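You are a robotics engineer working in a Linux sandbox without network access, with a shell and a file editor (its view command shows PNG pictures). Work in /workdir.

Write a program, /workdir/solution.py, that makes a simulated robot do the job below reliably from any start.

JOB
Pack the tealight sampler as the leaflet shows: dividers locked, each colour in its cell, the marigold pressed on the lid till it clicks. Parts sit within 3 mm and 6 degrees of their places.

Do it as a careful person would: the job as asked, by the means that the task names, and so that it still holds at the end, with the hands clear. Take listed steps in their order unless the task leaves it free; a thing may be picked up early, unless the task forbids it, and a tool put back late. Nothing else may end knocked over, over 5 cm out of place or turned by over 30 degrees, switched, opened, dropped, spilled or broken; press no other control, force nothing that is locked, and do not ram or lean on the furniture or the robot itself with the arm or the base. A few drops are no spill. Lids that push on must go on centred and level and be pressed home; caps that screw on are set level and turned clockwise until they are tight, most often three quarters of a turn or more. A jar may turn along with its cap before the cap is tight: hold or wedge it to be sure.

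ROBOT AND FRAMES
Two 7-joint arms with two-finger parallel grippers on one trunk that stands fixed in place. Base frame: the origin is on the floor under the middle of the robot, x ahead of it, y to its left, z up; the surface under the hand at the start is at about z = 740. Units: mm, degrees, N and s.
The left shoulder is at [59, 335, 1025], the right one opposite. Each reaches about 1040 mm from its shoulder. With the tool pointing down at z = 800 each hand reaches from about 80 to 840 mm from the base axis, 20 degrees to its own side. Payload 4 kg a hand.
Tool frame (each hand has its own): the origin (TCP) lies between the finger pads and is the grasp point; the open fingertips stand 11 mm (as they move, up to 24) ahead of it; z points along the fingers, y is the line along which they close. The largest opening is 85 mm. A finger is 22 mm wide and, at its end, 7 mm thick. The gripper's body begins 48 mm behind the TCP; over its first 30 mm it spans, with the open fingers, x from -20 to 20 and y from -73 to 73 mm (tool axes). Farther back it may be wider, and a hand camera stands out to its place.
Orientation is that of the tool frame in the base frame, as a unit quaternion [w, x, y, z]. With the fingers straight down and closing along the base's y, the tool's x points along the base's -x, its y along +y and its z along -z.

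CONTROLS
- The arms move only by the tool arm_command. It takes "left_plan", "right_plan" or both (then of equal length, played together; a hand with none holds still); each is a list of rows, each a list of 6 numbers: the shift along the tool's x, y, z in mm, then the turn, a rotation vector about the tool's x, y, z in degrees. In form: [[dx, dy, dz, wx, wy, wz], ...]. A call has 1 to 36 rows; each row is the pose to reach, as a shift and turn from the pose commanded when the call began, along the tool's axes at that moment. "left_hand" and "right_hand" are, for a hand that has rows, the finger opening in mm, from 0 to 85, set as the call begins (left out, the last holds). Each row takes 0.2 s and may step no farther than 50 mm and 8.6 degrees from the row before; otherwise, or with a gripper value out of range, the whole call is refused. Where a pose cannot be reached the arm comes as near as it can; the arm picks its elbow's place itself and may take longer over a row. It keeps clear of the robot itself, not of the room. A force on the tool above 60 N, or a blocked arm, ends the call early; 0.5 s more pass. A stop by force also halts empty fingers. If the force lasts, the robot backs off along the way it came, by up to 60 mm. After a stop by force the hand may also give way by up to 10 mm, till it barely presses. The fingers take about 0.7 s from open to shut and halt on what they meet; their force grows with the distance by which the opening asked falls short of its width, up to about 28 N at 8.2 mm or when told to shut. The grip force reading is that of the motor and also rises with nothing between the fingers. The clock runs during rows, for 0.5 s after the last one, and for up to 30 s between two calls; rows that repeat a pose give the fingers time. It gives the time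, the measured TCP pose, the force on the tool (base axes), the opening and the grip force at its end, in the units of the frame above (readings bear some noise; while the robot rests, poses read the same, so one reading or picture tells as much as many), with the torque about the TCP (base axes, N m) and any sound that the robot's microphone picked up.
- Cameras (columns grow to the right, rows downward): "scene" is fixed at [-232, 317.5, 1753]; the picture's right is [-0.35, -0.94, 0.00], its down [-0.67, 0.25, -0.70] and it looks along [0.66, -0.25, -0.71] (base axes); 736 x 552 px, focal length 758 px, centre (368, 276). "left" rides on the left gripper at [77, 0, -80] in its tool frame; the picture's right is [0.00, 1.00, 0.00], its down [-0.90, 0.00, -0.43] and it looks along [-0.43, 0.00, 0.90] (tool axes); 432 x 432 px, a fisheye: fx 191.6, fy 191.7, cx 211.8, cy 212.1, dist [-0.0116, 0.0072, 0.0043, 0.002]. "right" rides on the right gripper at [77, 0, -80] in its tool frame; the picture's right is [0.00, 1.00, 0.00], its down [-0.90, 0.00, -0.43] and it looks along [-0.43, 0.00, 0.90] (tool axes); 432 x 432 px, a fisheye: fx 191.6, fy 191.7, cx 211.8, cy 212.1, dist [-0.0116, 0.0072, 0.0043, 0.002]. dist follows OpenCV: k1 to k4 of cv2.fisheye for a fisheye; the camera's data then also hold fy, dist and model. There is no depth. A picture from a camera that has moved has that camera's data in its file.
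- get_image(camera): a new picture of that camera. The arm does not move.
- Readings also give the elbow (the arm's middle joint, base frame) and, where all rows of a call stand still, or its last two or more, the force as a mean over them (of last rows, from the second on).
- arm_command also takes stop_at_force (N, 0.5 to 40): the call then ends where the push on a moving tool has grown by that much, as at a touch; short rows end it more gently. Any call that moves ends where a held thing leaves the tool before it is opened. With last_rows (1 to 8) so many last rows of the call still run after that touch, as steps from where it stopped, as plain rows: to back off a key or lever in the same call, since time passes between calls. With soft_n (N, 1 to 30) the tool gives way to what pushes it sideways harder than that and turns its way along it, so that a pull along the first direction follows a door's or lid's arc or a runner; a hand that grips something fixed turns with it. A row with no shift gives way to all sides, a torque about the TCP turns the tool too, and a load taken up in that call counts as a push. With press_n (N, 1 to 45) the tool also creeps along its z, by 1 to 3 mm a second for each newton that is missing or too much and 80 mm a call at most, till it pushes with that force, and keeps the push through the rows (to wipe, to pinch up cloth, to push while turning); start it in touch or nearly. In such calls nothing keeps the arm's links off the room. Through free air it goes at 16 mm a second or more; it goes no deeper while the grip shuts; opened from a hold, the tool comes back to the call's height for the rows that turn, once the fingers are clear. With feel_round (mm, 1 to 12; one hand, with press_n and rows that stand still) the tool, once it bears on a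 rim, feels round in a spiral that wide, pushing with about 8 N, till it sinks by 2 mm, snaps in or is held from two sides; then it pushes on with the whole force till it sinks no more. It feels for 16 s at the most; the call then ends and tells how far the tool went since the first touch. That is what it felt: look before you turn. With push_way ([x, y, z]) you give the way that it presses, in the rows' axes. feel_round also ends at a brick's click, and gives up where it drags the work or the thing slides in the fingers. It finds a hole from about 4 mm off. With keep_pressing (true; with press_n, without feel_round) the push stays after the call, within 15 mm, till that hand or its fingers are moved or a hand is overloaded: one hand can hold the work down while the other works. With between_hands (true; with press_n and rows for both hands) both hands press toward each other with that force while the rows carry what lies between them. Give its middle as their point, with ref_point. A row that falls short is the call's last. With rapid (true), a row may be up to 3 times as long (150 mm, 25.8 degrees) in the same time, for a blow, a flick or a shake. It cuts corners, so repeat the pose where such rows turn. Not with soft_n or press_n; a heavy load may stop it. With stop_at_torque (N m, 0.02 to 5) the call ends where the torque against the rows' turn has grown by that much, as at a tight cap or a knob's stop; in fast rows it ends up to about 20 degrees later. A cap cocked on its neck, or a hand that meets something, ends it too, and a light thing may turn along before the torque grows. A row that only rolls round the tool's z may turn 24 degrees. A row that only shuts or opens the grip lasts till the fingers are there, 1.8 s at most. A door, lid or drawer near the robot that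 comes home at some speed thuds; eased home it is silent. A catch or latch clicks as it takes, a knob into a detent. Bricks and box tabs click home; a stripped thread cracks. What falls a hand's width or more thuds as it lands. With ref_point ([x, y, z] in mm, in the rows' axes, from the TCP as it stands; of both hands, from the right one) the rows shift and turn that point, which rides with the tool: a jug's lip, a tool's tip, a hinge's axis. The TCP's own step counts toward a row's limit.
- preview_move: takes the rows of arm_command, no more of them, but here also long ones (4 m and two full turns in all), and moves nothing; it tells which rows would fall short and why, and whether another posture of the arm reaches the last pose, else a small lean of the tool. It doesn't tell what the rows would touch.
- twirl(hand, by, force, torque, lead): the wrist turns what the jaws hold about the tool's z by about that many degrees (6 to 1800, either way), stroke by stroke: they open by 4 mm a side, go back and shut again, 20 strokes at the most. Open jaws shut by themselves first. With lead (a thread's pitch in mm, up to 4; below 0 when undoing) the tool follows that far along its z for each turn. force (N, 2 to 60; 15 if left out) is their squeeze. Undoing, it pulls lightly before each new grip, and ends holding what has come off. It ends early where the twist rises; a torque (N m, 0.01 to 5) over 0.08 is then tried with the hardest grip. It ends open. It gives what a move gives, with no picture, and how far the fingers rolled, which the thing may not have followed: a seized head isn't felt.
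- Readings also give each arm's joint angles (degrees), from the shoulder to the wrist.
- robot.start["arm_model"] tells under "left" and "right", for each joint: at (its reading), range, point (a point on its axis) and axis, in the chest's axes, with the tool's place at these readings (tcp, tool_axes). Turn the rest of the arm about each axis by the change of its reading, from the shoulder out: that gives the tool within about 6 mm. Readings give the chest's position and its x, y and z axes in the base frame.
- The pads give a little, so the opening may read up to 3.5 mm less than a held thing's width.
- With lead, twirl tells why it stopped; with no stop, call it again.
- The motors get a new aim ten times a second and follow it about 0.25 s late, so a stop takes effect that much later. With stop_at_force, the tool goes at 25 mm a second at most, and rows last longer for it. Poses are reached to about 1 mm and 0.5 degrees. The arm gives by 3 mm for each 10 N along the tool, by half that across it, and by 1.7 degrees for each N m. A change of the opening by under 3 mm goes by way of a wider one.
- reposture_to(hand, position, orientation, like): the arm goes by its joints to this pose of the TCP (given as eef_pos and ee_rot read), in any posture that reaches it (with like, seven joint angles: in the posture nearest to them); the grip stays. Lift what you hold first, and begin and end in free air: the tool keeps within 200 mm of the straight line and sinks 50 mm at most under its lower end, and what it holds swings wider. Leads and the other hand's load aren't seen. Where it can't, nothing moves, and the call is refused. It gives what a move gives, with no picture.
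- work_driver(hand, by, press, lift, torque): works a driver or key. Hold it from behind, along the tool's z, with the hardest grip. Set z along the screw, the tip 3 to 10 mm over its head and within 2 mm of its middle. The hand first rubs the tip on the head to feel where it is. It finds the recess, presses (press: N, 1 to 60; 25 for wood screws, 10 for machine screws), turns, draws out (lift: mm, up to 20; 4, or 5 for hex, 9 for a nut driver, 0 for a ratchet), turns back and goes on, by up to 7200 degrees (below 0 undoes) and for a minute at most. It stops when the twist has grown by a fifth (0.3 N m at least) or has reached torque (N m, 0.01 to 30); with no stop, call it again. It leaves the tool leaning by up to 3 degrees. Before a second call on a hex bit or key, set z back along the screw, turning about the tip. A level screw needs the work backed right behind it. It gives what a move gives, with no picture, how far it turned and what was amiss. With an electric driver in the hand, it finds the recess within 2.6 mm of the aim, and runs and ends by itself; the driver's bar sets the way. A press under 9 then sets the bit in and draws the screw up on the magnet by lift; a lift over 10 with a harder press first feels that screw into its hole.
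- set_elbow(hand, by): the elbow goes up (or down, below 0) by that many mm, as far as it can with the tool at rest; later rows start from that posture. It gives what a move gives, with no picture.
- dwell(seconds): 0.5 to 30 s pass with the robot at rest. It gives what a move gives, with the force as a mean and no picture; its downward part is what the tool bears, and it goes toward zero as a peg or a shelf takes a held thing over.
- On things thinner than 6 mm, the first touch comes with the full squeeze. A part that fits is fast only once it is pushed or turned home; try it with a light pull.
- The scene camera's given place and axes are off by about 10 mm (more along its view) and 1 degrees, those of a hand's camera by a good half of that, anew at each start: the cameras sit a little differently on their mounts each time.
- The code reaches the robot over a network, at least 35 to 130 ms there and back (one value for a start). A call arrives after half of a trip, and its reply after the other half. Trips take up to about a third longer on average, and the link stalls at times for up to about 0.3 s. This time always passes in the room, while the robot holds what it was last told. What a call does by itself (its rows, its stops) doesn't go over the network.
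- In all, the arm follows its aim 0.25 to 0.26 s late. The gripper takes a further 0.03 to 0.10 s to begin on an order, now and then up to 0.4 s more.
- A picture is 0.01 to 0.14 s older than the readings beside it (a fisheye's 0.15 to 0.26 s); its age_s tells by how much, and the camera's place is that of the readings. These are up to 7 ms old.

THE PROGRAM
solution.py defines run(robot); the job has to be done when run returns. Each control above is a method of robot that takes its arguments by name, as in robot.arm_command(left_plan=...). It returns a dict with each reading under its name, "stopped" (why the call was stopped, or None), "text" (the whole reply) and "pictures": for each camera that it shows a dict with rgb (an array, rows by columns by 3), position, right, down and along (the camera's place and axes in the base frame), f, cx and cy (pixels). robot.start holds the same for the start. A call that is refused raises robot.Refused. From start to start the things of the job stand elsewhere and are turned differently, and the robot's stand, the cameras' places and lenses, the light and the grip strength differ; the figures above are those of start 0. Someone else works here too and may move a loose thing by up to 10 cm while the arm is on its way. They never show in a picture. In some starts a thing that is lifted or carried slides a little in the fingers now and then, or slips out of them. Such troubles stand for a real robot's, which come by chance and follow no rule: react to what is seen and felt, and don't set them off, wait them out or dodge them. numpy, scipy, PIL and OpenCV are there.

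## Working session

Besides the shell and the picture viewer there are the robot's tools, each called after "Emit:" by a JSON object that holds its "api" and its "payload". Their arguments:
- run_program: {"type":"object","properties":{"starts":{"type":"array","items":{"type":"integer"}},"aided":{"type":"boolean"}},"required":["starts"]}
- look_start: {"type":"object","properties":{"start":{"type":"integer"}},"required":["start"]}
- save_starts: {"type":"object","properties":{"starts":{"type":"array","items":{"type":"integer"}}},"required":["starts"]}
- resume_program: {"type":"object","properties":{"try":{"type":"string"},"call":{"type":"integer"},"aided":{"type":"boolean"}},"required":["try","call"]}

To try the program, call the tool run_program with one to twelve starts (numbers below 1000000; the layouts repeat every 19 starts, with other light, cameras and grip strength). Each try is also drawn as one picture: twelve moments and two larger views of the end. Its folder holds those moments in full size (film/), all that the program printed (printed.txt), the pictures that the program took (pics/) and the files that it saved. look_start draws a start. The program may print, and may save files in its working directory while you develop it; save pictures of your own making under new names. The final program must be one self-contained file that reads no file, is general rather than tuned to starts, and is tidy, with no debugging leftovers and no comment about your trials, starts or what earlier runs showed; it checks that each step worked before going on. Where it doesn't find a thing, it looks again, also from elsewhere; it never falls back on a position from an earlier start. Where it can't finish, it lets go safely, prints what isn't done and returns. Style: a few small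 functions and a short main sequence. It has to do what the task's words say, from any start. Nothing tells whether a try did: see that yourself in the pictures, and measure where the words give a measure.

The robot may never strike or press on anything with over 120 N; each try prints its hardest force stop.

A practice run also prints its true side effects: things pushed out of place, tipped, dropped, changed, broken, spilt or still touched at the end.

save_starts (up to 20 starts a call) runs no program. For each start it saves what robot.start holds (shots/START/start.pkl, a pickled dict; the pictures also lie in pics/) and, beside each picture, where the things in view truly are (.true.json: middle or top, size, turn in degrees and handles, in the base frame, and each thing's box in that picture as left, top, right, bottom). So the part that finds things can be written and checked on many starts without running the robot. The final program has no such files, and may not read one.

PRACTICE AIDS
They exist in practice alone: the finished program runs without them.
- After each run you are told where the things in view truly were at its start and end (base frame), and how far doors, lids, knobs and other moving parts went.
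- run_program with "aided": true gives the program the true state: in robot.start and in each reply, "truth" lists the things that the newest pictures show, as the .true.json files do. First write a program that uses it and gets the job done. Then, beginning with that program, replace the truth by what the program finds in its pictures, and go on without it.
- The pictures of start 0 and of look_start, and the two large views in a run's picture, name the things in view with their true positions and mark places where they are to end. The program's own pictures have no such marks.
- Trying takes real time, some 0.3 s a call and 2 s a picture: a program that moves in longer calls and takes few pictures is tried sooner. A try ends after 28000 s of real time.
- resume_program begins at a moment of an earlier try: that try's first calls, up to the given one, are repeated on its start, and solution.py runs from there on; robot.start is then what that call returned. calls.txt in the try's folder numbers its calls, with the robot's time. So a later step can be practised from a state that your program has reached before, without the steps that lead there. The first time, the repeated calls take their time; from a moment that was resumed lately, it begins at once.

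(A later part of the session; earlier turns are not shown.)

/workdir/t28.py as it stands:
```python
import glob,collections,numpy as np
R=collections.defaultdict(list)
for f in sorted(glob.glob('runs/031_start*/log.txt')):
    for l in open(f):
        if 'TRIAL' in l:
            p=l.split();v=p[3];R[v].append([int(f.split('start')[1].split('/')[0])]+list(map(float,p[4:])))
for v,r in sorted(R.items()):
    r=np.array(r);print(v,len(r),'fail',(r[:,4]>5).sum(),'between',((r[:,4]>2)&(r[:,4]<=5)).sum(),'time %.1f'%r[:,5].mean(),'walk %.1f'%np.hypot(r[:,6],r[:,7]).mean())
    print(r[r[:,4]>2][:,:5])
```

Emit:
{"api": "run_program", "payload": {"starts": [57,40,52,56,38,41,39,51], "aided": true}}

```text
start 57: the program ran to its end; ended at 895 s after 380 calls; force stops 0; side effects: none; picture: runs/032_start57/film.png
truly, at the start (base frame, mm): sampler tray middle [710.0, -68.0, 758.0], turned -45.0 degrees; long divider middle [590.0, -188.0, 760.0], turned -45.0 degrees; long divider middle [618.0, -160.0, 760.0], turned -45.0 degrees; short divider middle [737.0, -286.0, 760.0], turned 45.0 degrees; short divider middle [767.0, -315.0, 760.0], turned 45.0 degrees; short divider middle [796.0, -345.0, 760.0], turned 45.0 degrees; rose tealight middle [410.0, -4.0, 756.0], turned -66.0 degrees; lavender tealight middle [535.0, -48.0, 756.0], turned -146.0 degrees; mint tealight middle [467.0, 140.0, 756.0], turned 38.0 degrees; rose tealight middle [563.0, 48.0, 756.0], turned 8.0 degrees; lavender tealight middle [315.0, -2.0, 754.0], turned -95.0 degrees; mint tealight middle [411.0, -102.0, 754.0], turned -122.0 degrees; mint tealight middle [551.0, 156.0, 756.0], turned -67.0 degrees; lavender tealight middle [608.0, 224.0, 754.0],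 turned 94.0 degrees; rose tealight middle [528.0, 278.0, 756.0], turned 44.0 degrees; mint tealight middle [659.0, 113.0, 756.0], turned 149.0 degrees
truly, at the end (base frame, mm): sampler tray middle [707.0, -90.0, 758.0], turned -45.0 degrees; long divider middle [723.0, -74.0, 759.0], turned -45.0 degrees; long divider middle [691.0, -106.0, 759.0], turned 135.0 degrees; short divider middle [707.0, -90.0, 759.0], turned 45.0 degrees; short divider middle [739.0, -122.0, 759.0], turned 45.0 degrees; short divider middle [675.0, -59.0, 759.0], turned 45.0 degrees; rose tealight middle [410.0, -4.0, 756.0], turned -66.0 degrees; lavender tealight middle [535.0, -48.0, 756.0], turned -146.0 degrees; mint tealight middle [467.0, 140.0, 756.0], turned 38.0 degrees; rose tealight middle [563.0, 48.0, 756.0], turned 8.0 degrees; lavender tealight middle [313.0, -4.0, 754.0], turned -96.0 degrees; mint tealight middle [410.0, -104.0, 753.0], turned -123.0 degrees; mint tealight middle [551.0, 156.0, 756.0], turned -67.0 degrees; lavender tealight middle [609.0, 226.0, 753.0], turned 94.0 degrees; rose tealight middle [528.0, 278.0, 756.0], turned 44.0 degrees; mint tealight middle [659.0, 113.0, 756.0], turned 149.0 degrees

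start 40: the program ran to its end; ended at 1020 s after 421 calls; force stops 0; side effects: none; picture: runs/032_start40/film.png
truly, at the start (base frame, mm): sampler tray middle [454.0, -450.0, 758.0], turned -90.0 degrees; long divider middle [284.0, -450.0, 760.0], turned -90.0 degrees; long divider middle [324.0, -450.0, 760.0], turned -90.0 degrees; short divider middle [319.0, -623.0, 760.0], turned 0.0 degrees; short divider middle [319.0, -665.0, 760.0], turned 0.0 degrees; short divider middle [319.0, -707.0, 760.0], turned 0.0 degrees; rose tealight middle [577.0, -196.0, 756.0], turned 118.0 degrees; lavender tealight middle [488.0, -261.0, 756.0], turned 69.0 degrees; mint tealight middle [441.0, -166.0, 756.0], turned 102.0 degrees; rose tealight middle [217.0, -344.0, 753.0], turned -141.0 degrees; lavender tealight middle [518.0, -87.0, 756.0], turned -70.0 degrees; mint tealight middle [293.0, -94.0, 756.0], turned 86.0 degrees; mint tealight middle [225.0, -142.0, 756.0], turned -23.0 degrees; lavender tealight middle [325.0, -296.0, 756.0], turned 97.0 degrees; rose tealight middle [326.0, -233.0, 756.0], turned 24.0 degrees; mint tealight middle [232.0, -416.0, 756.0], turned 123.0 degrees
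truly, at the end (base frame, mm): sampler tray middle [419.0, -468.0, 758.0], turned -85.0 degrees; long divider middle [442.0, -465.0, 759.0], turned -85.0 degrees; long divider middle [396.0, -469.0, 759.0], turned -85.0 degrees; short divider middle [419.0, -467.0, 759.0], turned 5.0 degrees; short divider middle [423.0, -512.0, 759.0], turned 5.0 degrees; short divider middle [416.0, -422.0, 759.0], turned 5.0 degrees; rose tealight middle [577.0, -196.0, 756.0], turned 118.0 degrees; lavender tealight middle [488.0, -261.0, 756.0], turned 69.0 degrees; mint tealight middle [441.0, -166.0, 756.0], turned 102.0 degrees; rose tealight middle [215.0, -344.0, 753.0], turned -142.0 degrees; lavender tealight middle [518.0, -87.0, 756.0], turned -70.0 degrees; mint tealight middle [293.0, -94.0, 756.0], turned 86.0 degrees; mint tealight middle [221.0, -142.0, 754.0], turned -21.0 degrees; lavender tealight middle [325.0, -296.0, 756.0], turned 97.0 degrees; rose tealight middle [326.0, -233.0, 756.0], turned 24.0 degrees; mint tealight middle [232.0, -416.0, 756.0], turned 124.0 degrees

start 52: the program ran to its end; ended at 1363 s after 536 calls; force stops 0; side effects: none; picture: runs/032_start52/film.png
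truly, at the start (base frame, mm): sampler tray middle [466.0, -478.0, 758.0], turned 66.0 degrees; long divider middle [284.0, -450.0, 760.0], turned -90.0 degrees; long divider middle [324.0, -450.0, 760.0], turned -90.0 degrees; short divider middle [319.0, -623.0, 760.0], turned 0.0 degrees; short divider middle [319.0, -665.0, 760.0], turned 0.0 degrees; short divider middle [319.0, -707.0, 760.0], turned 0.0 degrees; rose tealight middle [530.0, -220.0, 756.0], turned -79.0 degrees; lavender tealight middle [591.0, -120.0, 753.0], turned 11.0 degrees; mint tealight middle [590.0, -192.0, 753.0], turned -81.0 degrees; rose tealight middle [529.0, -165.0, 756.0], turned 178.0 degrees; lavender tealight middle [354.0, -191.0, 756.0], turned 142.0 degrees; mint tealight middle [430.0, -238.0, 756.0], turned -75.0 degrees; mint tealight middle [287.0, -83.0, 756.0], turned -177.0 degrees; lavender tealight middle [224.0, -533.0, 755.0], turned -18.0 degrees; rose tealight middle [230.0, -294.0, 756.0], turned -128.0 degrees; mint tealight middle [462.0, -94.0, 756.0], turned -43.0 degrees
truly, at the end (base frame, mm): sampler tray middle [450.0, -459.0, 758.0], turned 74.0 degrees; long divider middle [472.0, -465.0, 759.0], turned -106.0 degrees; long divider middle [428.0, -452.0, 759.0], turned -107.0 degrees; short divider middle [450.0, -459.0, 759.0], turned -17.0 degrees; short divider middle [437.0, -502.0, 759.0], turned -17.0 degrees; short divider middle [463.0, -415.0, 759.0], turned -17.0 degrees; rose tealight middle [530.0, -220.0, 756.0], turned -79.0 degrees; lavender tealight middle [593.0, -120.0, 753.0], turned 12.0 degrees; mint tealight middle [592.0, -192.0, 753.0], turned -79.0 degrees; rose tealight middle [529.0, -165.0, 756.0], turned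 178.0 degrees; lavender tealight middle [354.0, -191.0, 756.0], turned 142.0 degrees; mint tealight middle [430.0, -238.0, 756.0], turned -75.0 degrees; mint tealight middle [287.0, -83.0, 756.0], turned -177.0 degrees; lavender tealight middle [221.0, -533.0, 754.0], turned -16.0 degrees; rose tealight middle [230.0, -294.0, 756.0], turned -128.0 degrees; mint tealight middle [462.0, -94.0, 756.0], turned -43.0 degrees

start 56: the program ran to its end; ended at 955 s after 366 calls; force stops 0; side effects: none; picture: runs/032_start56/film.png
truly, at the start (base frame, mm): sampler tray middle [490.0, -477.0, 758.0], turned 97.0 degrees; long divider middle [334.0, -450.0, 760.0], turned -90.0 degrees; long divider middle [374.0, -450.0, 760.0], turned -90.0 degrees; short divider middle [369.0, -623.0, 760.0], turned 0.0 degrees; short divider middle [369.0, -665.0, 760.0], turned 0.0 degrees; short divider middle [369.0, -707.0, 760.0], turned 0.0 degrees; rose tealight middle [583.0, -253.0, 756.0], turned 72.0 degrees; lavender tealight middle [626.0, -85.0, 756.0], turned -91.0 degrees; mint tealight middle [580.0, -152.0, 756.0], turned 94.0 degrees; rose tealight middle [480.0, -312.0, 756.0], turned 79.0 degrees; lavender tealight middle [644.0, -157.0, 753.0], turned 125.0 degrees; mint tealight middle [271.0, -284.0, 754.0], turned 67.0 degrees; mint tealight middle [494.0, -241.0, 756.0], turned -100.0 degrees; lavender tealight middle [275.0, -155.0, 756.0], turned 140.0 degrees; rose tealight middle [346.0, -172.0, 756.0], turned 125.0 degrees; mint tealight middle [513.0, -182.0, 756.0], turned -178.0 degrees
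truly, at the end (base frame, mm): sampler tray middle [473.0, -460.0, 758.0], turned 96.0 degrees; long divider middle [334.0, -450.0, 760.0], turned -90.0 degrees; long divider middle [487.0, -116.0, 749.0], turned -157.0 degrees; short divider middle [369.0, -623.0, 760.0], turned 0.0 degrees; short divider middle [369.0, -665.0, 760.0], turned 0.0 degrees; short divider middle [369.0, -707.0, 760.0], turned 0.0 degrees; rose tealight middle [583.0, -253.0, 756.0], turned 72.0 degrees; lavender tealight middle [626.0, -85.0, 756.0], turned -91.0 degrees; mint tealight middle [580.0, -152.0, 756.0], turned 94.0 degrees; rose tealight middle [480.0, -312.0, 756.0], turned 79.0 degrees; lavender tealight middle [645.0, -157.0, 753.0], turned 124.0 degrees; mint tealight middle [269.0, -284.0, 754.0], turned 67.0 degrees; mint tealight middle [494.0, -241.0, 756.0], turned -100.0 degrees; lavender tealight middle [273.0, -155.0, 755.0], turned 141.0 degrees; rose tealight middle [346.0, -172.0, 756.0], turned 125.0 degrees; mint tealight middle [513.0, -182.0, 756.0], turned -177.0 degrees

start 38: the program ran to its end; ended at 1076 s after 426 calls; force stops 0; side effects: none; picture: runs/032_start38/film.png
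truly, at the start (base frame, mm): sampler tray middle [710.0, -68.0, 758.0], turned -45.0 degrees; long divider middle [590.0, -188.0, 760.0], turned -45.0 degrees; long divider middle [618.0, -160.0, 760.0], turned -45.0 degrees; short divider middle [737.0, -286.0, 760.0], turned 45.0 degrees; short divider middle [767.0, -315.0, 760.0], turned 45.0 degrees; short divider middle [796.0, -345.0, 760.0], turned 45.0 degrees; rose tealight middle [410.0, -4.0, 756.0], turned -66.0 degrees; lavender tealight middle [535.0, -48.0, 756.0], turned -146.0 degrees; mint tealight middle [467.0, 140.0, 756.0], turned 38.0 degrees; rose tealight middle [563.0, 48.0, 756.0], turned 8.0 degrees; lavender tealight middle [315.0, -2.0, 754.0], turned -95.0 degrees; mint tealight middle [411.0, -102.0, 754.0], turned -122.0 degrees; mint tealight middle [551.0, 156.0, 756.0], turned -67.0 degrees; lavender tealight middle [608.0, 224.0, 754.0], turned 94.0 degrees; rose tealight middle [528.0, 278.0, 756.0], turned 44.0 degrees; mint tealight middle [659.0, 113.0, 756.0], turned 149.0 degrees
truly, at the end (base frame, mm): sampler tray middle [720.0, -98.0, 758.0], turned -44.0 degrees; long divider middle [735.0, -81.0, 759.0], turned -44.0 degrees; long divider middle [704.0, -113.0, 759.0], turned 136.0 degrees; short divider middle [720.0, -97.0, 759.0], turned 46.0 degrees; short divider middle [751.0, -128.0, 759.0], turned 46.0 degrees; short divider middle [687.0, -66.0, 759.0], turned 46.0 degrees; rose tealight middle [410.0, -4.0, 756.0], turned -66.0 degrees; lavender tealight middle [535.0, -48.0, 756.0], turned -146.0 degrees; mint tealight middle [467.0, 140.0, 756.0], turned 38.0 degrees; rose tealight middle [563.0, 48.0, 756.0], turned 8.0 degrees; lavender tealight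 middle [313.0, -4.0, 754.0], turned -96.0 degrees; mint tealight middle [410.0, -104.0, 753.0], turned -123.0 degrees; mint tealight middle [551.0, 156.0, 756.0], turned -67.0 degrees; lavender tealight middle [609.0, 226.0, 753.0], turned 94.0 degrees; rose tealight middle [528.0, 278.0, 756.0], turned 44.0 degrees; mint tealight middle [659.0, 113.0, 756.0], turned 149.0 degrees

start 41: the program ran to its end; ended at 1438 s after 573 calls; force stops 0; side effects: none; picture: runs/032_start41/film.png
truly, at the start (base frame, mm): sampler tray middle [493.0, -414.0, 758.0], turned 6.0 degrees; long divider middle [334.0, -450.0, 760.0], turned -90.0 degrees; long divider middle [374.0, -450.0, 760.0], turned -90.0 degrees; short divider middle [369.0, -623.0, 760.0], turned 0.0 degrees; short divider middle [369.0, -665.0, 760.0], turned 0.0 degrees; short divider middle [369.0, -707.0, 760.0], turned 0.0 degrees; rose tealight middle [274.0, -370.0, 755.0], turned 12.0 degrees; lavender tealight middle [528.0, -160.0, 756.0], turned -173.0 degrees; mint tealight middle [527.0, -76.0, 756.0], turned 44.0 degrees; rose tealight middle [365.0, -287.0, 756.0], turned 120.0 degrees; lavender tealight middle [646.0, -168.0, 753.0], turned -163.0 degrees; mint tealight middle [485.0, -286.0, 756.0], turned 100.0 degrees; mint tealight middle [586.0, -181.0, 756.0], turned -9.0 degrees; lavender tealight middle [274.0, -210.0, 755.0], turned -101.0 degrees; rose tealight middle [606.0, -281.0, 756.0], turned -164.0 degrees; mint tealight middle [285.0, -146.0, 756.0], turned 156.0 degrees
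truly, at the end (base frame, mm): sampler tray middle [482.0, -410.0, 758.0], turned 1.0 degrees; long divider middle [483.0, -433.0, 759.0], turned 1.0 degrees; long divider middle [494.0, -296.0, 767.0], turned -105.0 degrees; short divider middle [438.0, -410.0, 759.0], turned -90.0 degrees; short divider middle [482.0, -160.0, 749.0], turned 92.0 degrees; short divider middle [528.0, -410.0, 759.0], turned -90.0 degrees; rose tealight middle [272.0, -370.0, 754.0], turned 12.0 degrees; lavender tealight middle [528.0, -160.0, 756.0], turned -173.0 degrees; mint tealight middle [527.0, -76.0, 756.0], turned 44.0 degrees; rose tealight middle [365.0, -287.0, 756.0], turned 120.0 degrees; lavender tealight middle [647.0, -168.0, 752.0], turned -164.0 degrees; mint tealight middle [490.0, -288.0, 756.0], turned 101.0 degrees; mint tealight middle [586.0, -181.0, 756.0], turned -9.0 degrees; lavender tealight middle [272.0, -210.0, 754.0], turned -100.0 degrees; rose tealight middle [606.0, -281.0, 756.0], turned -164.0 degrees; mint tealight middle [285.0, -146.0, 756.0], turned 157.0 degrees

start 39: the program ran to its end; ended at 1016 s after 424 calls; force stops 0; side effects: none; picture: runs/032_start39/film.png
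truly, at the start (base frame, mm): sampler tray middle [484.0, -515.0, 758.0], turned 78.0 degrees; long divider middle [284.0, -450.0, 760.0], turned -90.0 degrees; long divider middle [324.0, -450.0, 760.0], turned -90.0 degrees; short divider middle [319.0, -623.0, 760.0], turned 0.0 degrees; short divider middle [319.0, -665.0, 760.0], turned 0.0 degrees; short divider middle [319.0, -707.0, 760.0], turned 0.0 degrees; rose tealight middle [221.0, -421.0, 754.0], turned -142.0 degrees; lavender tealight middle [518.0, -287.0, 756.0], turned -94.0 degrees; mint tealight middle [585.0, -182.0, 755.0], turned -119.0 degrees; rose tealight middle [223.0, -85.0, 755.0], turned 26.0 degrees; lavender tealight middle [346.0, -77.0, 756.0], turned 60.0 degrees; mint tealight middle [585.0, -107.0, 755.0], turned -120.0 degrees; mint tealight middle [299.0, -162.0, 756.0], turned 147.0 degrees; lavender tealight middle [465.0, -64.0, 756.0], turned -21.0 degrees; rose tealight middle [379.0, -306.0, 756.0], turned 1.0 degrees; mint tealight middle [244.0, -579.0, 756.0], turned 154.0 degrees
truly, at the end (base frame, mm): sampler tray middle [452.0, -521.0, 758.0], turned 84.0 degrees; long divider middle [474.0, -522.0, 759.0], turned -96.0 degrees; long divider middle [429.0, -518.0, 759.0], turned -96.0 degrees; short divider middle [452.0, -520.0, 759.0], turned -6.0 degrees; short divider middle [447.0, -565.0, 759.0], turned -6.0 degrees; short divider middle [456.0, -475.0, 759.0], turned -6.0 degrees; rose tealight middle [218.0, -421.0, 753.0], turned -144.0 degrees; lavender tealight middle [518.0, -287.0, 756.0], turned -94.0 degrees; mint tealight middle [588.0, -182.0, 754.0], turned -120.0 degrees; rose tealight middle [221.0, -85.0, 754.0], turned 26.0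 degrees; lavender tealight middle [346.0, -77.0, 756.0], turned 60.0 degrees; mint tealight middle [588.0, -107.0, 754.0], turned -122.0 degrees; mint tealight middle [299.0, -162.0, 756.0], turned 147.0 degrees; lavender tealight middle [465.0, -64.0, 756.0], turned -21.0 degrees; rose tealight middle [379.0, -306.0, 756.0], turned 1.0 degrees; mint tealight middle [244.0, -579.0, 756.0], turned 154.0 degrees

start 51: the program ran to its end; ended at 1042 s after 437 calls; force stops 0; side effects: none; picture: runs/032_start51/film.png
truly, at the start (base frame, mm): sampler tray middle [479.0, -499.0, 758.0], turned 4.0 degrees; long divider middle [280.0, -450.0, 760.0], turned -90.0 degrees; long divider middle [320.0, -450.0, 760.0], turned -90.0 degrees; short divider middle [314.0, -623.0, 760.0], turned 0.0 degrees; short divider middle [314.0, -665.0, 760.0], turned 0.0 degrees; short divider middle [313.0, -707.0, 760.0], turned 0.0 degrees; rose tealight middle [379.0, -100.0, 756.0], turned -169.0 degrees; lavender tealight middle [513.0, -379.0, 756.0], turned 168.0 degrees; mint tealight middle [446.0, -63.0, 756.0], turned 90.0 degrees; rose tealight middle [428.0, -168.0, 756.0], turned 171.0 degrees; lavender tealight middle [506.0, -219.0, 756.0], turned -147.0 degrees; mint tealight middle [223.0, -148.0, 755.0], turned -148.0 degrees; mint tealight middle [529.0, -71.0, 756.0], turned -17.0 degrees; lavender tealight middle [380.0, -339.0, 756.0], turned 68.0 degrees; rose tealight middle [271.0, -84.0, 756.0], turned 27.0 degrees; mint tealight middle [304.0, -578.0, 756.0], turned 163.0 degrees
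truly, at the end (base frame, mm): sampler tray middle [451.0, -473.0, 758.0], turned 8.0 degrees; long divider middle [454.0, -495.0, 759.0], turned 8.0 degrees; long divider middle [448.0, -451.0, 759.0], turned 8.0 degrees; short divider middle [451.0, -473.0, 759.0], turned -82.0 degrees; short divider middle [407.0, -479.0, 759.0], turned -82.0 degrees; short divider middle [496.0, -467.0, 759.0], turned -82.0 degrees; rose tealight middle [379.0, -100.0, 756.0], turned -169.0 degrees; lavender tealight middle [512.0, -373.0, 756.0], turned 167.0 degrees; mint tealight middle [446.0, -63.0, 756.0], turned 90.0 degrees; rose tealight middle [428.0, -168.0, 756.0], turned 171.0 degrees; lavender tealight middle [506.0, -219.0, 756.0], turned -147.0 degrees; mint tealight middle [220.0, -147.0, 754.0], turned -147.0 degrees; mint tealight middle [529.0, -71.0, 756.0], turned -17.0 degrees; lavender tealight middle [380.0, -339.0, 756.0], turned 68.0 degrees; rose tealight middle [271.0, -84.0, 756.0], turned 27.0 degrees; mint tealight middle [304.0, -578.0, 756.0], turned 163.0 degrees
```

```bash
cd /workdir; sed -i 's/031_/032_/' t28.py; python3 t28.py; for s in 56 41 52; do echo == $s; grep -h "TROUBLE\|STEP\|NOTE\|HEARD\|CRASH\|STOP" runs/032_start$s/log.txt | cut -c1-170; done; for s in 57 40 38 39 51; do echo == $s; grep -h "TROUBLE\|CRASH" runs/032_start$s/log.txt | cut -c1-170; done
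```

```text
long 109 fail 37 between 12 time 18.5 walk 2.8
[[38.   0.   1.5  2.   8.4]
 [38.   1.   1.5  2.   8.5]
 [38.   0.  -1.5 -2.   5.7]
 [38.   0.   0.   3.   8.1]
 [38.   1.   0.   3.   8.2]
 [38.   1.   0.  -3.   7.9]
 [39.   0.   0.   3.   2.2]
 [39.   1.   0.   3.   3.1]
 [39.   0.   0.  -3.   8.8]
 [39.   1.   0.  -3.   8.9]
 [40.   0.  -1.5 -2.   8.5]
 [40.   1.  -1.5 -2.   9.7]
 [40.   0.   2.5 -1.   2.3]
 [40.   1.   0.   3.   2.1]
 [40.   0.   0.  -3.   9.6]
 [40.   1.   0.  -3.   8.8]
 [41.   0.  -1.5 -2.   3.6]
 [41.   1.  -2.5  1.  14. ]
 [41.   0.   0.   3.   2.7]
 [41.   1.   0.   3.  12.5]
 [41.   0.   0.  -3.   8.6]
 [41.   1.   0.  -3.   4.9]
 [51.   1.  -2.5  1.   2.4]
 [51.   1.   0.   3.  12.7]
 [51.   0.   0.  -3.   3.8]
 [51.   1.   0.  -3.   5.7]
 [52.   1.   1.5  2.   6.4]
 [52.   0.  -1.5 -2.   4.4]
 [52.   1.   2.5 -1.   9.7]
 [52.   0.  -2.5  1.   9.6]
 [52.   1.  -2.5  1.   9.5]
 [52.   0.   0.   3.   9.5]
 [52.   1.   0.   3.   9.4]
 [52.   0.   0.  -3.   9.5]
 [52.   1.   0.  -3.   9.3]
 [56.   1.   2.5 -1.   3.4]
 [56.   1.   0.   3.   4.2]
 [56.   0.   0.  -3.   8.8]
 [56.   1.   0.  -3.   9.1]
 [57.   0.  -1.5 -2.   8.7]
 [57.   1.  -1.5 -2.   8.7]
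 [57.   0.   2.5 -1.   8.6]
 [57.   1.   2.5 -1.   8.5]
 [57.   0.  -2.5  1.   8.5]
 [57.   1.  -2.5  1.   5.9]
 [57.   0.   0.   3.   8.4]
 [57.   1.   0.   3.   8.2]
 [57.   0.   0.  -3.   8.5]
 [57.   1.   0.  -3.   8.3]]
shor 95 fail 6 between 0 time 14.3 walk 2.7
[[38.   1.   0.  -3.   6.7]
 [39.   1.   0.  -3.   7.5]
 [40.   1.   0.  -3.   9.3]
 [41.   1.  -1.5 -2.   7.2]
 [51.   1.   0.  -3.   8.2]
 [52.   1.   0.  -3.   7.8]]
== 56
   2   14 STEP survey
  25   67 STEP draw_tray_near
  25   67 STEP trials long divider
 155  402 STEP lock_divider long divider
 188  488 TROUBLE the long divider is not down in its slot [ -4  35  21 112 -21  36 -45]
 216  558 NOTE found fallen long divider [ 460. -465.  761.  -84.    6.] vs true [ 0.3 -0.2 -0.8] yaw -0.1 tilt 90
 223  586 TROUBLE the arm did not get where it was sent [ 10  30  11  86  -6  65 -68]
 255  661 NOTE found fallen long divider [ 491. -131.  749.   20.    1.] vs true [ 0.9  0.5 -1.2] yaw -0.1 tilt 90
 259  682 TROUBLE the fallen long divider was not gripped well [ 32  43  10  99 -11  39   4]
 289  749 NOTE found fallen long divider [ 491. -132.  750.   20.    0.] vs true [-0.2 -0.2 -0.4] yaw -0.3 tilt 90
 294  772 TROUBLE the fallen long divider was not gripped well [ 33  43  12 101 -13  38   7]
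 327  843 NOTE found fallen long divider [ 489. -126.  749.   19.    1.] vs true [ 0.2 -0.1 -0.8] yaw -0.5 tilt 90
 332  866 TROUBLE the fallen long divider was not gripped well [29 62 10 62 -9 86  1]
 360  930 NOTE found fallen long divider [ 488. -121.  749.   23.    1.] vs true [-0.2 -0.4 -0.5] yaw -0.4 tilt 90
 364  952 TROUBLE the fallen long divider was not gripped well [ 32  43   8 100  -7  37   2]
 364  952 TROUBLE lock_divider [ 32  43   8 100  -7  37   2]
 366  955 NOTE cpu 218 {'t_arm': 1111, 't_rep': 4, 't_get': 149, 't_dwe': 25, 't_set': 49}
== 41
   2   14 STEP survey
  24   65 STEP draw_tray_near
  24   65 STEP trials long divider
  72  169    STOP stopped in row 8 (right hand): the held thing left the tool; the commanded pose is now the measured one
  72  169 TROUBLE the long divider left the fingers [-6 42  9 96 -4 53 22]
 100  231 NOTE found long divider [ 465. -415.  777.   -1.    7.] vs true [-0.   0.1  0.1] yaw -0.3 tilt 7
 180  423 STEP lock_divider long divider
 193  451 STEP lock_divider long divider
 213  490 STEP lock_divider short divider
 220  502 TROUBLE the short divider left the fingers [-42  36   3 109  -2  35  46]
 248  566 NOTE found short divider [ 368. -620.  773.   -0.    0.] vs true [-0.4 -0.1  0.3] yaw -0.4 tilt 0
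 266  621 STEP trials short divider
 274  636    STOP stopped in row 7 (right hand): the held thing left the tool; the commanded pose is now the measured one
 274  636 TROUBLE the short divider left the fingers [-51  35 -12 103  10  43  22]
 301  698 NOTE found short divider [ 369. -662.  770.    1.    3.] vs true [-0.2  1.  -0.7] yaw -0.3 tilt 10
 307  722    STOP stopped in row 7 (right hand): the held thing left the tool; the commanded pose is now the measured one
 307  722 TROUBLE the short divider left the fingers [-41  36   0 100   0  46  30]
 333  783 NOTE found fallen short divider [ 373. -672.  759. -180.    0.] vs true [-0.4 -0.6 -0. ] yaw 0.3 tilt 90
 441 1093    HEARD thud 
 441 1093    STOP stopped in row 13 (right hand): the held thing left the tool; the commanded pose is now the measured one
 441 1093 TROUBLE the short divider left the fingers [ -9  26   5 112  -9  44 -17]
 468 1157 NOTE found fallen short divider [ 444. -267.  750. -107.    0.] vs true [-0.2 -0.3 -0.1] yaw 0.1 tilt 90
 471 1175 TROUBLE the fingers met something on their way to the fallen short divider [  4  36  -8 116  10  28  55]
 499 1240 NOTE found fallen short divider [ 444. -267.  751. -107.    0.] vs true [-0.  -0.3  0.6] yaw 0.1 tilt 90
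 540 1361 STEP lock_divider short divider
 552 1392 STEP lock_divider short divider
 571 1436 TROUBLE end of experiment [ -6  41  10  99 -17  43 -63]
 573 1438 NOTE cpu 255 {'t_arm': 1730, 't_rep': 60, 't_get': 195, 't_set': 92, 't_dwe': 2}
== 52
   2   14 STEP survey
  27   68 STEP draw_tray_near
  27   68 STEP trials long divider
  46  117    STOP stopped in row 15 (right hand): the held thing left the tool; the commanded pose is now the measured one
  46  117 TROUBLE the long divider left the fingers [-29  34 -20 105  25  47  39]
  77  187 NOTE found fallen long divider [ 436. -478.  764. -166.    8.] vs true [ 0.   0.2 -0.6] yaw -0.2 tilt 95
 102  266    HEARD thud 
 102  266    STOP stopped in row 11 (right hand): the held thing left the tool; the commanded pose is now the measured one
 102  266 TROUBLE the long divider left the fingers [ -2  32  29 111 -30  44 -61]
 130  339 NOTE found fallen long divider [ 533. -376.  765.  -87.   10.] vs true [ 0.1 -0.2 -0.6] yaw 0.0 tilt 95
 255  719 STEP lock_divider long divider
 288  810 TROUBLE the long divider is not down in its slot [-11  34  13 113 -22  36 -66]
 317  880 NOTE found fallen long divider [ 456. -455.  762. -107.    6.] vs true [ 0.3 -0.2 -0.4] yaw 0.4 tilt 90
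 351  994 STEP lock_divider long divider
 370 1036 STEP lock_divider short divider
 389 1073 STEP trials short divider
 504 1302 STEP lock_divider short divider
 515 1323 STEP lock_divider short divider
 534 1360 TROUBLE end of experiment [ -9  35   4 113  -4  32   0]
 536 1363 NOTE cpu 147 {'t_arm': 1694, 't_rep': 134, 't_get': 164, 't_set': 56, 't_dwe': 2}
== 57
 378  892 TROUBLE end of experiment [22 64 -6 47  5 70 20]
== 40
 184  499 TROUBLE the long divider does not go into its slot [-14  35  17 115 -29  40 -35]
 419 1017 TROUBLE end of experiment [-15  34  -1 116   4  34  15]
== 38
 181  531 TROUBLE the long divider is not down in its slot [ 22  67  12  39 -11  76 -56]
 424 1074 TROUBLE end of experiment [20 66 -7 43  7 72 20]
== 39
 183  489 TROUBLE the long divider is not down in its slot [-17  35  10 111 -10  35 -64]
 422 1014 TROUBLE end of experiment [-21  36  -1 110   1  33  13]
== 51
 190  450 TROUBLE the long divider is not down in its slot [-18  37  -2 107   2  37  22]
 435 1039 TROUBLE end of experiment [-10  39  10 104 -10  38 -55]
```

```bash
cd /workdir; cat lg.sh; for s in 38 39 51; do echo == $s; awk '/STEP lock_divider long/{f=1} /STEP lock_divider short/{exit} f' runs/032_start$s/log.txt | grep -v "genexpr\|search" | cut -c1-150|head -40; done
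```

```text
#!/bin/bash
# lg.sh RUN_START from to
awk -v a=$2 -v b=$3 '$1>=a && $1<=b' /workdir/runs/${1/_/_start}/log.txt | grep -avE "PRINT|search (ribbon|marigold)|genexpr" | sed -E 's/ tealight//; s/ +/ /g; s/ 0\.0[0-9]\([-0-9,]+\)//g' | cut -c1-${4:-150}
== 38
 148  433 STEP lock_divider long divider
 150  440   fit still_there tray q1.00 [718 -80 769 137   0] d [ 0.7 -0.1  0. ] vs true [-1.2  0.9  0.9] yaw 0.3 tilt 0 
 152  444   sway 2.5 left 8.0 err [-2.9  0.1 -7.5 -0.1 -0.   0. ] gap 2.1
 155  456   sway 2.5 left 7.9 err [-2.1  0.3 -7.6  0.1  0.   0.2] gap 2.1
 157  457   fit still_there tray q0.83 [720 -83 769 138   0] d [-2.9  0.   0.3] vs true [-0.6  0.4  0.9] yaw -0.4 tilt 0 
 159  464   fit measure_tray tray q1.00 [721 -83 769 138   0] d [-3.4  0.1  0.6] vs true [-0.3  0.   0.9] yaw -0.1 tilt 0 
 162  474   sway 2.5 left 7.9 err [-1.7  0.4 -7.7  0.   0.1 -0.2] gap 2.1
 165  486   sway 2.5 left 7.6 err [-1.9 -0.  -7.4  0.3  0.   0.2] gap 2.1
 167  487   fit still_there tray q0.89 [722 -85 769 138   0] d [-2.2  0.8  0.3] vs true [-1.2 -0.   0.9] yaw 0.1 tilt 0 
 169  494   fit measure_tray tray q1.00 [723 -85 769 138   0] d [-2.5  0.1  0.4] vs true [-0.5  0.2  0.9] yaw 0.3 tilt 0 
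 172  504   sway 2.5 left 7.6 err [-3.   0.1 -7.1 -0.1 -0.1 -0.2] gap 2.1
 175  516   sway 2.5 left 7.5 err [-2.  -0.5 -7.2 -0.1 -0.1  0.1] gap 2.1
 179  525   fit measure_tray tray q0.99 [725 -87 769 139   0] d [-3.3  0.   0.8] vs true [-0.  -0.   0.9] yaw 0.1 tilt 0 
 179  525   fit check_divider long  q0.93 [ 706 -102  767  139    0] d [ 4.3  1.  -0.1] vs true [-0.6 -1.  -8.7] yaw 1.0 tilt 6 
 181  531   touch 4 left 9.2 stopped err [-0.2  0.3 -9.2 -0.2 -0.2  0.1] gap 0.0 q [ 12  39 -11  76 -56]
 181  531 TROUBLE the long divider is not down in its slot [ 22  67  12  39 -11  76 -56]
 181  531 PRINT Trouble: the long divider is not down in its slot
 193  559   fit measure_tray tray q0.97 [725 -87 769 139   0] d [-0.1  0.1 -0. ] vs true [ 0.  -0.1  0.9] yaw 0.1 tilt 0 
 205  593 NOTE found fallen long divider [712. -94. 762. -42.   6.] vs true [-0.6  0.4 -0.3] yaw 0.5 tilt 90
 205  593   plan lean 4 skew 0 span 689 effort 16.8
 208  616   touch 3 left -2.4  err [ 0.1 -2.6  2.4 -0.4  0.1  0. ] gap 28.2 q [ 17  40 -12  72 -58]
 219  651   plan lean -10 skew 0 span 525 effort 0.0
 223  658   touch 3 left -0.6  err [-0.9  0.2  0.8  0.1 -0.  -0. ] gap 15.2 q [-7 90 15 64 78]
 230  677   fit still_there tray q1.00 [725 -87 769 139   0] d [0.2 0.1 0. ] vs true [-0.2 -0.1  0.9] yaw 0.1 tilt 0 
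 232  681   sway 2.5 left 12.5 err [ -2.3  -0.1 -12.3  -0.2   0.   -0.2] gap 1.9
 235  693   sway 2.5 left 2.0 err [-0.6 -0.3 -1.9  0.3  0.2  0.2] gap 1.9
 239  702   fit measure_tray tray q1.00 [725 -87 769 139   0] d [-0.  -0.  -0.2] vs true [ 0.1 -0.1  0.9] yaw -0.1 tilt 0 
 239  702   fit check_divider long  q1.00 [ 709 -104  767  139    0] d [ 1.   0.2 -0. ] vs true [-0.6  0.4  0.3] yaw -0.1 tilt 0 
 241  709   touch 4 left -0.5 stopped err [-0.2 -1.2  0.5  0.2 -0.2  0. ] gap 0.0 q [ 18  40 -18  75 -53]
 241  709 STEP lock_divider long divider
 241  709 PICK long divider
 241  709   plan lean 10 skew 0 span 526 effort 0.0
 243  712   fit measure long  q1.00 [ 590 -188  768  135    0] d [-1.6 -1.4 -0. ] vs true [-0.2  0.4  0. ] yaw -0.0 tilt 0 
 243  712   plan lean 15 skew 0 span 517 effort 0.0
 247  718   touch 3 left -0.7  err [-0.4  0.1  0.6 -0.3  0.2  0.2] gap 15.0 q [ 20  92   0  37 -67]
 252  725   fit still_there tray q1.00 [724 -87 769 139   0] d [ 0.4  0.6 -0.1] vs true [-0.6 -0.4  0.9] yaw -0.2 tilt 0 
 254  729   sway 2.5 left 10.0 err [ 2.3 -0.3 -9.7  0.2  0.   0.2] gap 1.9
 255  733   sway 2.5 left -0.4 err [ 0.3  1.   0.5 -0.4 -0.  -0.1] gap 1.9
 259  740   fit measure_tray tray q1.00 [724 -88 769 139   0] d [0.4 1.5 0. ] vs true [-0.3  0.   0.9] yaw -0.1 tilt 0 
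 259  740   fit check_divider long  q0.99 [739 -71 767 139   0] d [-0.6 -0.5  0. ] vs true [ 0.3 -0.1  0.3] yaw -0.1 tilt 0 
== 39
 149  399 STEP lock_divider long divider
 151  404   fit still_there tray q1.00 [ 465 -513  769   82    0] d [-0.4  0.7 -0. ] vs true [-0.5 -0.6  0.5] yaw 0.0 tilt 0 
 153  408   sway 2.5 left 9.0 err [-1.8 -0.8 -8.8 -0.1  0.   0.3] gap 2.0
 156  420   sway 2.5 left 8.7 err [-1.6 -0.  -8.5 -0.3  0.  -0. ] gap 2.0
 158  421   fit still_there tray q1.00 [ 466 -510  769   82    0] d [ 2.4  0.5 -0.2] vs true [ 0.  -0.9  0.5] yaw 0.8 tilt 0 
 160  426   fit measure_tray tray q1.00 [ 466 -510  769   82    0] d [ 2.4  0.4 -0.4] vs true [ 0.2 -0.9  0.5] yaw 0.7 tilt 0 
 163  434   sway 2.5 left 8.9 err [-1.6  0.1 -8.7 -0.1 -0.1  0.1] gap 2.0
 166  446   sway 2.5 left 8.5 err [-1.6  1.1 -8.3  0.   0.  -0. ] gap 2.0
 168  448   fit still_there tray q1.00 [ 466 -507  769   82    0] d [2.3 0.6 0.1] vs true [-0.  -0.5  0.5] yaw -0.3 tilt 0 
 170  452   fit measure_tray tray q1.00 [ 466 -507  769   82    0] d [2.7 0.8 0. ] vs true [-0.2 -0.1  0.5] yaw -0.3 tilt 0 
 173  461   sway 2.5 left 9.5 err [-1.6 -0.9 -9.4 -0.  -0.2 -0.1] gap 2.0
 176  473   sway 2.5 left 8.6 err [-1.7  0.4 -8.4 -0.   0.1  0.3] gap 2.0
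 181  482   fit measure_tray tray q0.98 [ 466 -504  769   82    0] d [ 3.   0.3 -0.2] vs true [-0.  -0.1  0.5] yaw 0.5 tilt 0 
 181  482   fit check_divider long  q0.93 [ 442 -503  767   81    0] d [-2.7  1.2 -0.7] vs true [-0.8  0.8 -9.2] yaw -0.1 tilt 6 
 183  489   touch 4 left 9.7 stopped err [-0.4  0.3 -9.7 -0.2  0.  -0.2] gap 0.1 q [ 10 111 -10  35 -64]
 183  489 TROUBLE the long divider is not down in its slot [-17  35  10 111 -10  35 -64]
 183  489 PRINT Trouble: the long divider is not down in its slot
 198  520   fit measure_tray tray q0.98 [ 466 -504  769   82    0] d [-0.2 -0.3  0.1] vs true [ 0.2 -0.3  0.5] yaw 0.6 tilt 0 
 210  556 NOTE found fallen long divider [ 452. -507.  762.  -99.    6.] vs true [-0.2 -0.8 -0.4] yaw 0.4 tilt 90
 210  556   plan lean 1 skew 0 span 441 effort 17.1
 213  578   touch 3 left -2.9  err [-0.6 -0.3  2.9  0.1 -0.1  0.1] gap 27.8 q [  3 108  -2  34 -73]
 224  606   plan lean -5 skew 0 span 527 effort 0.0
 227  611   touch 3 left -0.3  err [-0.3  0.7  0.3  0.4  0.1  0.1] gap 15.3 q [-10  90   0  63 -86]
 234  639   fit still_there tray q1.00 [ 466 -504  769   82    0] d [0.1 0.5 0. ] vs true [-0.2 -0.1  0.5] yaw 0.6 tilt 0 
 237  646   sway 2.5 left 4.2 err [-0.5 -0.6 -4.2  0.1  0.2  0.3] gap 2.1
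 238  650   sway 2.5 left 1.4 err [-0.   2.  -1.4 -0.  -0.   0.1] gap 2.1
 242  658   fit measure_tray tray q1.00 [ 464 -503  769   82    0] d [0.8 2.5 0.3] vs true [-0.1 -0.1  0.5] yaw -0.1 tilt 0 
 242  658   fit check_divider long  q1.00 [ 442 -499  767   82    0] d [ 0.7  0.1 -0.1] vs true [-0.3 -0.3 -0.2] yaw -0.3 tilt 0 
 244  666   touch 4 left 0.1 stopped err [-0.8  0.2 -0.1 -0.1 -0.1 -0. ] gap 0.0 q [  4 111  -4  33 -70]
 244  666 STEP lock_divider long divider
 244  666 PICK long divider
 244  666   plan lean -15 skew 0 span 305 effort 0.1
 246  669   fit measure long  q0.98 [ 284 -450  768   90    0] d [-0.1 -1.5  0.1] vs true [0.3 0.1 0. ] yaw 0.1 tilt 0 
 246  669   plan lean -15 skew 0 span 307 effort 0.0
 249  674   touch 3 left 0.0  err [-0.4  0.1  0.1  0.2 -0.1  0.1] gap 14.8 q [ -7 133 -18  27 -32]
 253  680   fit still_there tray q1.00 [ 464 -503  769   82    0] d [ 0.2  0.2 -0.1] vs true [-0.3  0.1  0.5] yaw -0.2 tilt 0 
 256  688   sway 2.5 left 2.1 err [-0.4 -0.3 -2.1 -0.  -0.2 -0. ] gap 2.0
 257  691   sway 2.5 left 0.3 err [-0.4  0.5 -0.2 -0.2  0.1 -0.2] gap 2.0
 261  699   fit measure_tray tray q1.00 [ 463 -503  769   82    0] d [-0.2  1.3  0.1] vs true [-0.4 -0.1  0.5] yaw -0.0 tilt 0 
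 261  699   fit check_divider long  q1.00 [ 485 -506  767   82    0] d [ 0.3 -0.6 -0. ] vs true [-0.5 -0.1 -0.2] yaw -0.0 tilt 0 
== 51
 162  383 STEP lock_divider long divider
 164  385   fit still_there tray q1.00 [ 476 -485  768    7    0] d [ 0.4 -0.1 -0.1] vs true [-0.1  0.8  0.1] yaw -0.2 tilt 0 
 167  393   sway 2.5 left 11.2 err [ -2.9   0.2 -10.9  -0.1  -0.4  -0.1] gap 2.1
 170  405   sway 2.5 left 6.9 err [-1.3 -0.3 -6.8 -0.2  0.4  0.4] gap 2.1
 172  406   fit still_there tray q1.00 [ 475 -484  768    7    0] d [-0.3  0.9  0.2] vs true [ 0.1 -0.3  0.1] yaw 0.2 tilt 0 
 174  410   sway 2.5 left 10.2 err [ -1.2   0.1 -10.2   0.1  -0.2   0. ] gap 2.1
 177  422   sway 2.5 left 8.9 err [-1.7  0.6 -8.8  0.   0.1  0.2] gap 2.1
 179  424   fit still_there tray q0.92 [ 476 -484  768    7    0] d [ 0.4  0.8 -0.3] vs true [-2.2 -0.3  0.1] yaw 0.7 tilt 0 
 181  428   sway 2.5 left 9.4 err [-2.3  0.  -9.2  0.  -0.  -0.3] gap 2.1
 184  440   sway 2.5 left 9.0 err [-1.7  1.  -8.9 -0.  -0.   0.5] gap 2.1
 188  445   fit measure_tray tray q1.00 [ 480 -482  768    6    0] d [ 4.8  2.3 -0.7] vs true [0.  0.7 0.1] yaw 0.3 tilt 0 
 188  445   fit check_divider long  q0.91 [ 473 -462  766    6    0] d [-4.3 -1.5 -0.2] vs true [ 0.5  2.2 -9.5] yaw -0.9 tilt 6 
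 190  450   touch 4 left 9.9 stopped err [ 0.3  0.7 -9.9 -0.1 -0.2  0.3] gap 0.0 q [ -2 107   2  37  22]
 190  450 TROUBLE the long divider is not down in its slot [-18  37  -2 107   2  37  22]
 190  450 PRINT Trouble: the long divider is not down in its slot
 205  480   fit measure_tray tray q0.96 [ 480 -482  768    6    0] d [ 0. -0. -0.] vs true [0.1 0.7 0.1] yaw 0.2 tilt 0 
 219  515 NOTE found fallen long divider [ 473. -472.  761. -173.    6.] vs true [-1.   0.8 -0.8] yaw -0.2 tilt 90
 219  515   plan lean -6 skew 0 span 472 effort 19.7
 222  534   touch 3 left -2.3  err [0.5 0.1 2.3 0.1 0.1 0.1] gap 27.9 q [ -9 101  12  43  14]
 233  564   plan lean -5 skew 0 span 527 effort 0.0
 236  570   touch 3 left -0.8  err [ 0.2 -0.5  0.8 -0.   0.1  0. ] gap 14.9 q [  4  90  -8  64 -80]
 243  591   fit still_there tray q1.00 [ 481 -483  768    6    0] d [ 0.4 -0.3 -0.1] vs true [0.6 0.4 0.1] yaw 0.2 tilt 0 
 246  598   sway 2.5 left 1.9 err [ 0.1 -0.6 -2.   0.  -0.2 -0.3] gap 2.0
 250  604   fit measure_tray tray q0.99 [ 480 -481  768    7    0] d [0.3 1.1 0.5] vs true [0.3 0.8 0.1] yaw 0.7 tilt 0 
 250  604   fit check_divider long  q0.99 [ 477 -459  766    7    0] d [-0.3  0.2  0.1] vs true [-0.7  0.3 -0.5] yaw -0.2 tilt 0 
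 252  609   touch 4 left 0.4 stopped err [ 0.5  0.7 -0.4  0.1  0.  -0. ] gap 0.0 q [ -9 107   9  36  16]
 252  609 STEP lock_divider long divider
 252  609 PICK long divider
 252  609   plan lean -15 skew 0 span 302 effort 0.4
 254  614   fit measure long  q1.00 [ 280 -450  768   90    0] d [ 0.3 -1.9 -0.3] vs true [0.3 0.3 0. ] yaw -0.3 tilt 0 
 254  614   plan lean -15 skew 0 span 303 effort 0.0
 257  620   touch 3 left 1.0  err [-0.1 -0.2 -1.   0.1  0.   0. ] gap 15.2 q [  5 134 -29  29 -20]
 261  628   fit still_there tray q1.00 [ 480 -482  768    7    0] d [ 0.  -0.4 -0.1] vs true [0.4 0.4 0.1] yaw 0.7 tilt 0 
 263  632   sway 2.5 left 12.8 err [ -2.9   0.3 -12.5  -0.2   0.3  -0.2] gap 2.0
 264  636   sway 2.5 left 0.2 err [ 0.   0.  -0.3 -0.1 -0.1  0. ] gap 2.0
 268  641   fit measure_tray tray q1.00 [ 480 -481  768    7    0] d [ 0.2 -0.1  0. ] vs true [-0.5 -0.3  0.1] yaw 0.8 tilt 0 
 268  641   fit check_divider long  q0.99 [ 480 -504  766    7    0] d [-2.6  0.3 -0. ] vs true [-2.5 -0.6 -0.5] yaw 0.7 tilt 0 
 270  647   touch 4 left 0.3 stopped err [-0.7 -0.2 -0.3  0.1 -0.2  0.1] gap 0.0 q [ -8 103   8  38  22]
```

```bash
cd /workdir; cat t25.py; ./lg.sh 032_56 216 300 | cut -c1-170
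```

```text
from dev import *
def loc(run,ns):
    R=Run(run)
    for n in ns:
        n=min(k for k in R.V if k>=n);tr=R.V[n]['truth'];T=[t for t in tr if t['name']=='sampler tray'][0];F=frame(T['centre'])@spin(T['yaw'])
        print(run[-2:],n,T['centre'],T['yaw'],'|',' ; '.join('%s %s y%.1f t%s'%(t['name'][0],apply(inv(F),np.array([t['centre']],float))[0].round(1),(t['yaw']-T['yaw']+45)%180-45,t.get('tilt')) for t in tr if 'divider' in t['name'] and norm(np.array(t['centre'])-T['centre'])<70))
if __name__=='__main__':
    loc('029_start40',(74,80,92,98,109,115,120,126,178,184,189,240,250,256))
    R=Run('029_start40')
    for c in R.D['calls']:
        if c[2].get('press_n'): print(c[0],c[3]['right_force'],c[3]['right_ft_torque'],c[3]['text'][-200:].replace('\n',' | '))
 216 558 search long divider 0.14(458,-475) 0.11(456,-445) 0.10(460,-505)
 216 558 search fallen long divider 0.21(462,-475) 0.17(458,-445) 0.15(464,-505)
 216 558 NOTE found fallen long divider [ 460. -465. 761. -84. 6.] vs true [ 0.3 -0.2 -0.8] yaw -0.1 tilt 90
 216 558 plan lean 6 skew 0 span 420 effort 21.0
 219 578 touch 3 left -2.0 err [-1. 0.6 2. -0.1 0.1 0.1] gap 28.0 q [ 15 113 -7 30 -63]
 223 586 TROUBLE the arm did not get where it was sent [ 10 30 11 86 -6 65 -68]
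 226 595 touch 3 left 2.0 stopped err [ 1.3 1.1 -2. -0.1 0.1 -0.1] gap 16.0 q [-12 100 13 37 -16]
 242 627 fit measure_tray tray q1.00 [ 474 -460 769 96 0] d [-0. 0. -0.] vs true [0.7 0.4 0.3] yaw 0.2 tilt 0 
 242 627 search rose 0.41(344,-174) 0.38(494,-55) 0.37(582,-252) 0.36(480,-313)
 242 627 search lavender 0.46(297,-429) 0.45(273,-153) 0.41(644,-157) 0.40(627,-85)
 242 627 search mint 0.40(494,-242) 0.40(270,-286) 0.39(582,-153) 0.39(514,-184)
 249 639 search long divider 0.18(495,-131) 0.15(523,-119) 0.15(465,-143)
 249 639 search fallen long divider 0.28(497,-127) 0.24(467,-139) 0.20(525,-115)
 255 661 search long divider 0.18(486,-135) 0.15(514,-123) 0.13(458,-147)
 255 661 search fallen long divider 0.27(498,-127) 0.23(468,-139) 0.20(528,-115)
 255 661 NOTE found fallen long divider [ 491. -131. 749. 20. 1.] vs true [ 0.9 0.5 -1.2] yaw -0.1 tilt 90
 255 661 plan lean -1 skew 0 span 482 effort 0.0
 258 681 touch 3 left 0.8 stopped err [ 1.2 -1. -0.8 0.2 -0. -0.1] gap 28.3 q [ 10 100 -11 39 4]
 259 682 TROUBLE the fallen long divider was not gripped well [ 32 43 10 99 -11 39 4]
 276 716 fit measure_tray tray q1.00 [ 473 -460 769 96 0] d [ 0. 0.2 -0. ] vs true [0.5 0.4 0.3] yaw 0.1 tilt 0 
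 276 716 search rose 0.40(344,-174) 0.37(582,-255) 0.36(494,-55) 0.35(480,-313)
 276 716 search lavender 0.46(273,-153) 0.46(297,-429) 0.41(644,-157) 0.40(627,-85)
 276 716 search mint 0.40(582,-153) 0.40(514,-184) 0.39(494,-242) 0.39(270,-286)
 283 727 search long divider 0.19(498,-132) 0.16(468,-142) 0.16(528,-122)
 283 727 search fallen long divider 0.29(496,-130) 0.24(466,-142) 0.24(526,-120)
 289 749 search long divider 0.20(501,-130) 0.17(471,-140) 0.15(531,-120)
 289 749 search fallen long divider 0.29(499,-128) 0.25(469,-140) 0.21(529,-116)
 289 749 NOTE found fallen long divider [ 491. -132. 750. 20. 0.] vs true [-0.2 -0.2 -0.4] yaw -0.3 tilt 90
 289 749 plan lean 0 skew 0 span 477 effort 1.0
 293 770 touch 3 left -0.1 stopped err [ 1.4 -0.7 0.1 0. -0.1 -0.1] gap 27.9 q [ 12 101 -13 38 7]
 294 772 TROUBLE the fallen long divider was not gripped well [ 33 43 12 101 -13 38 7]
```

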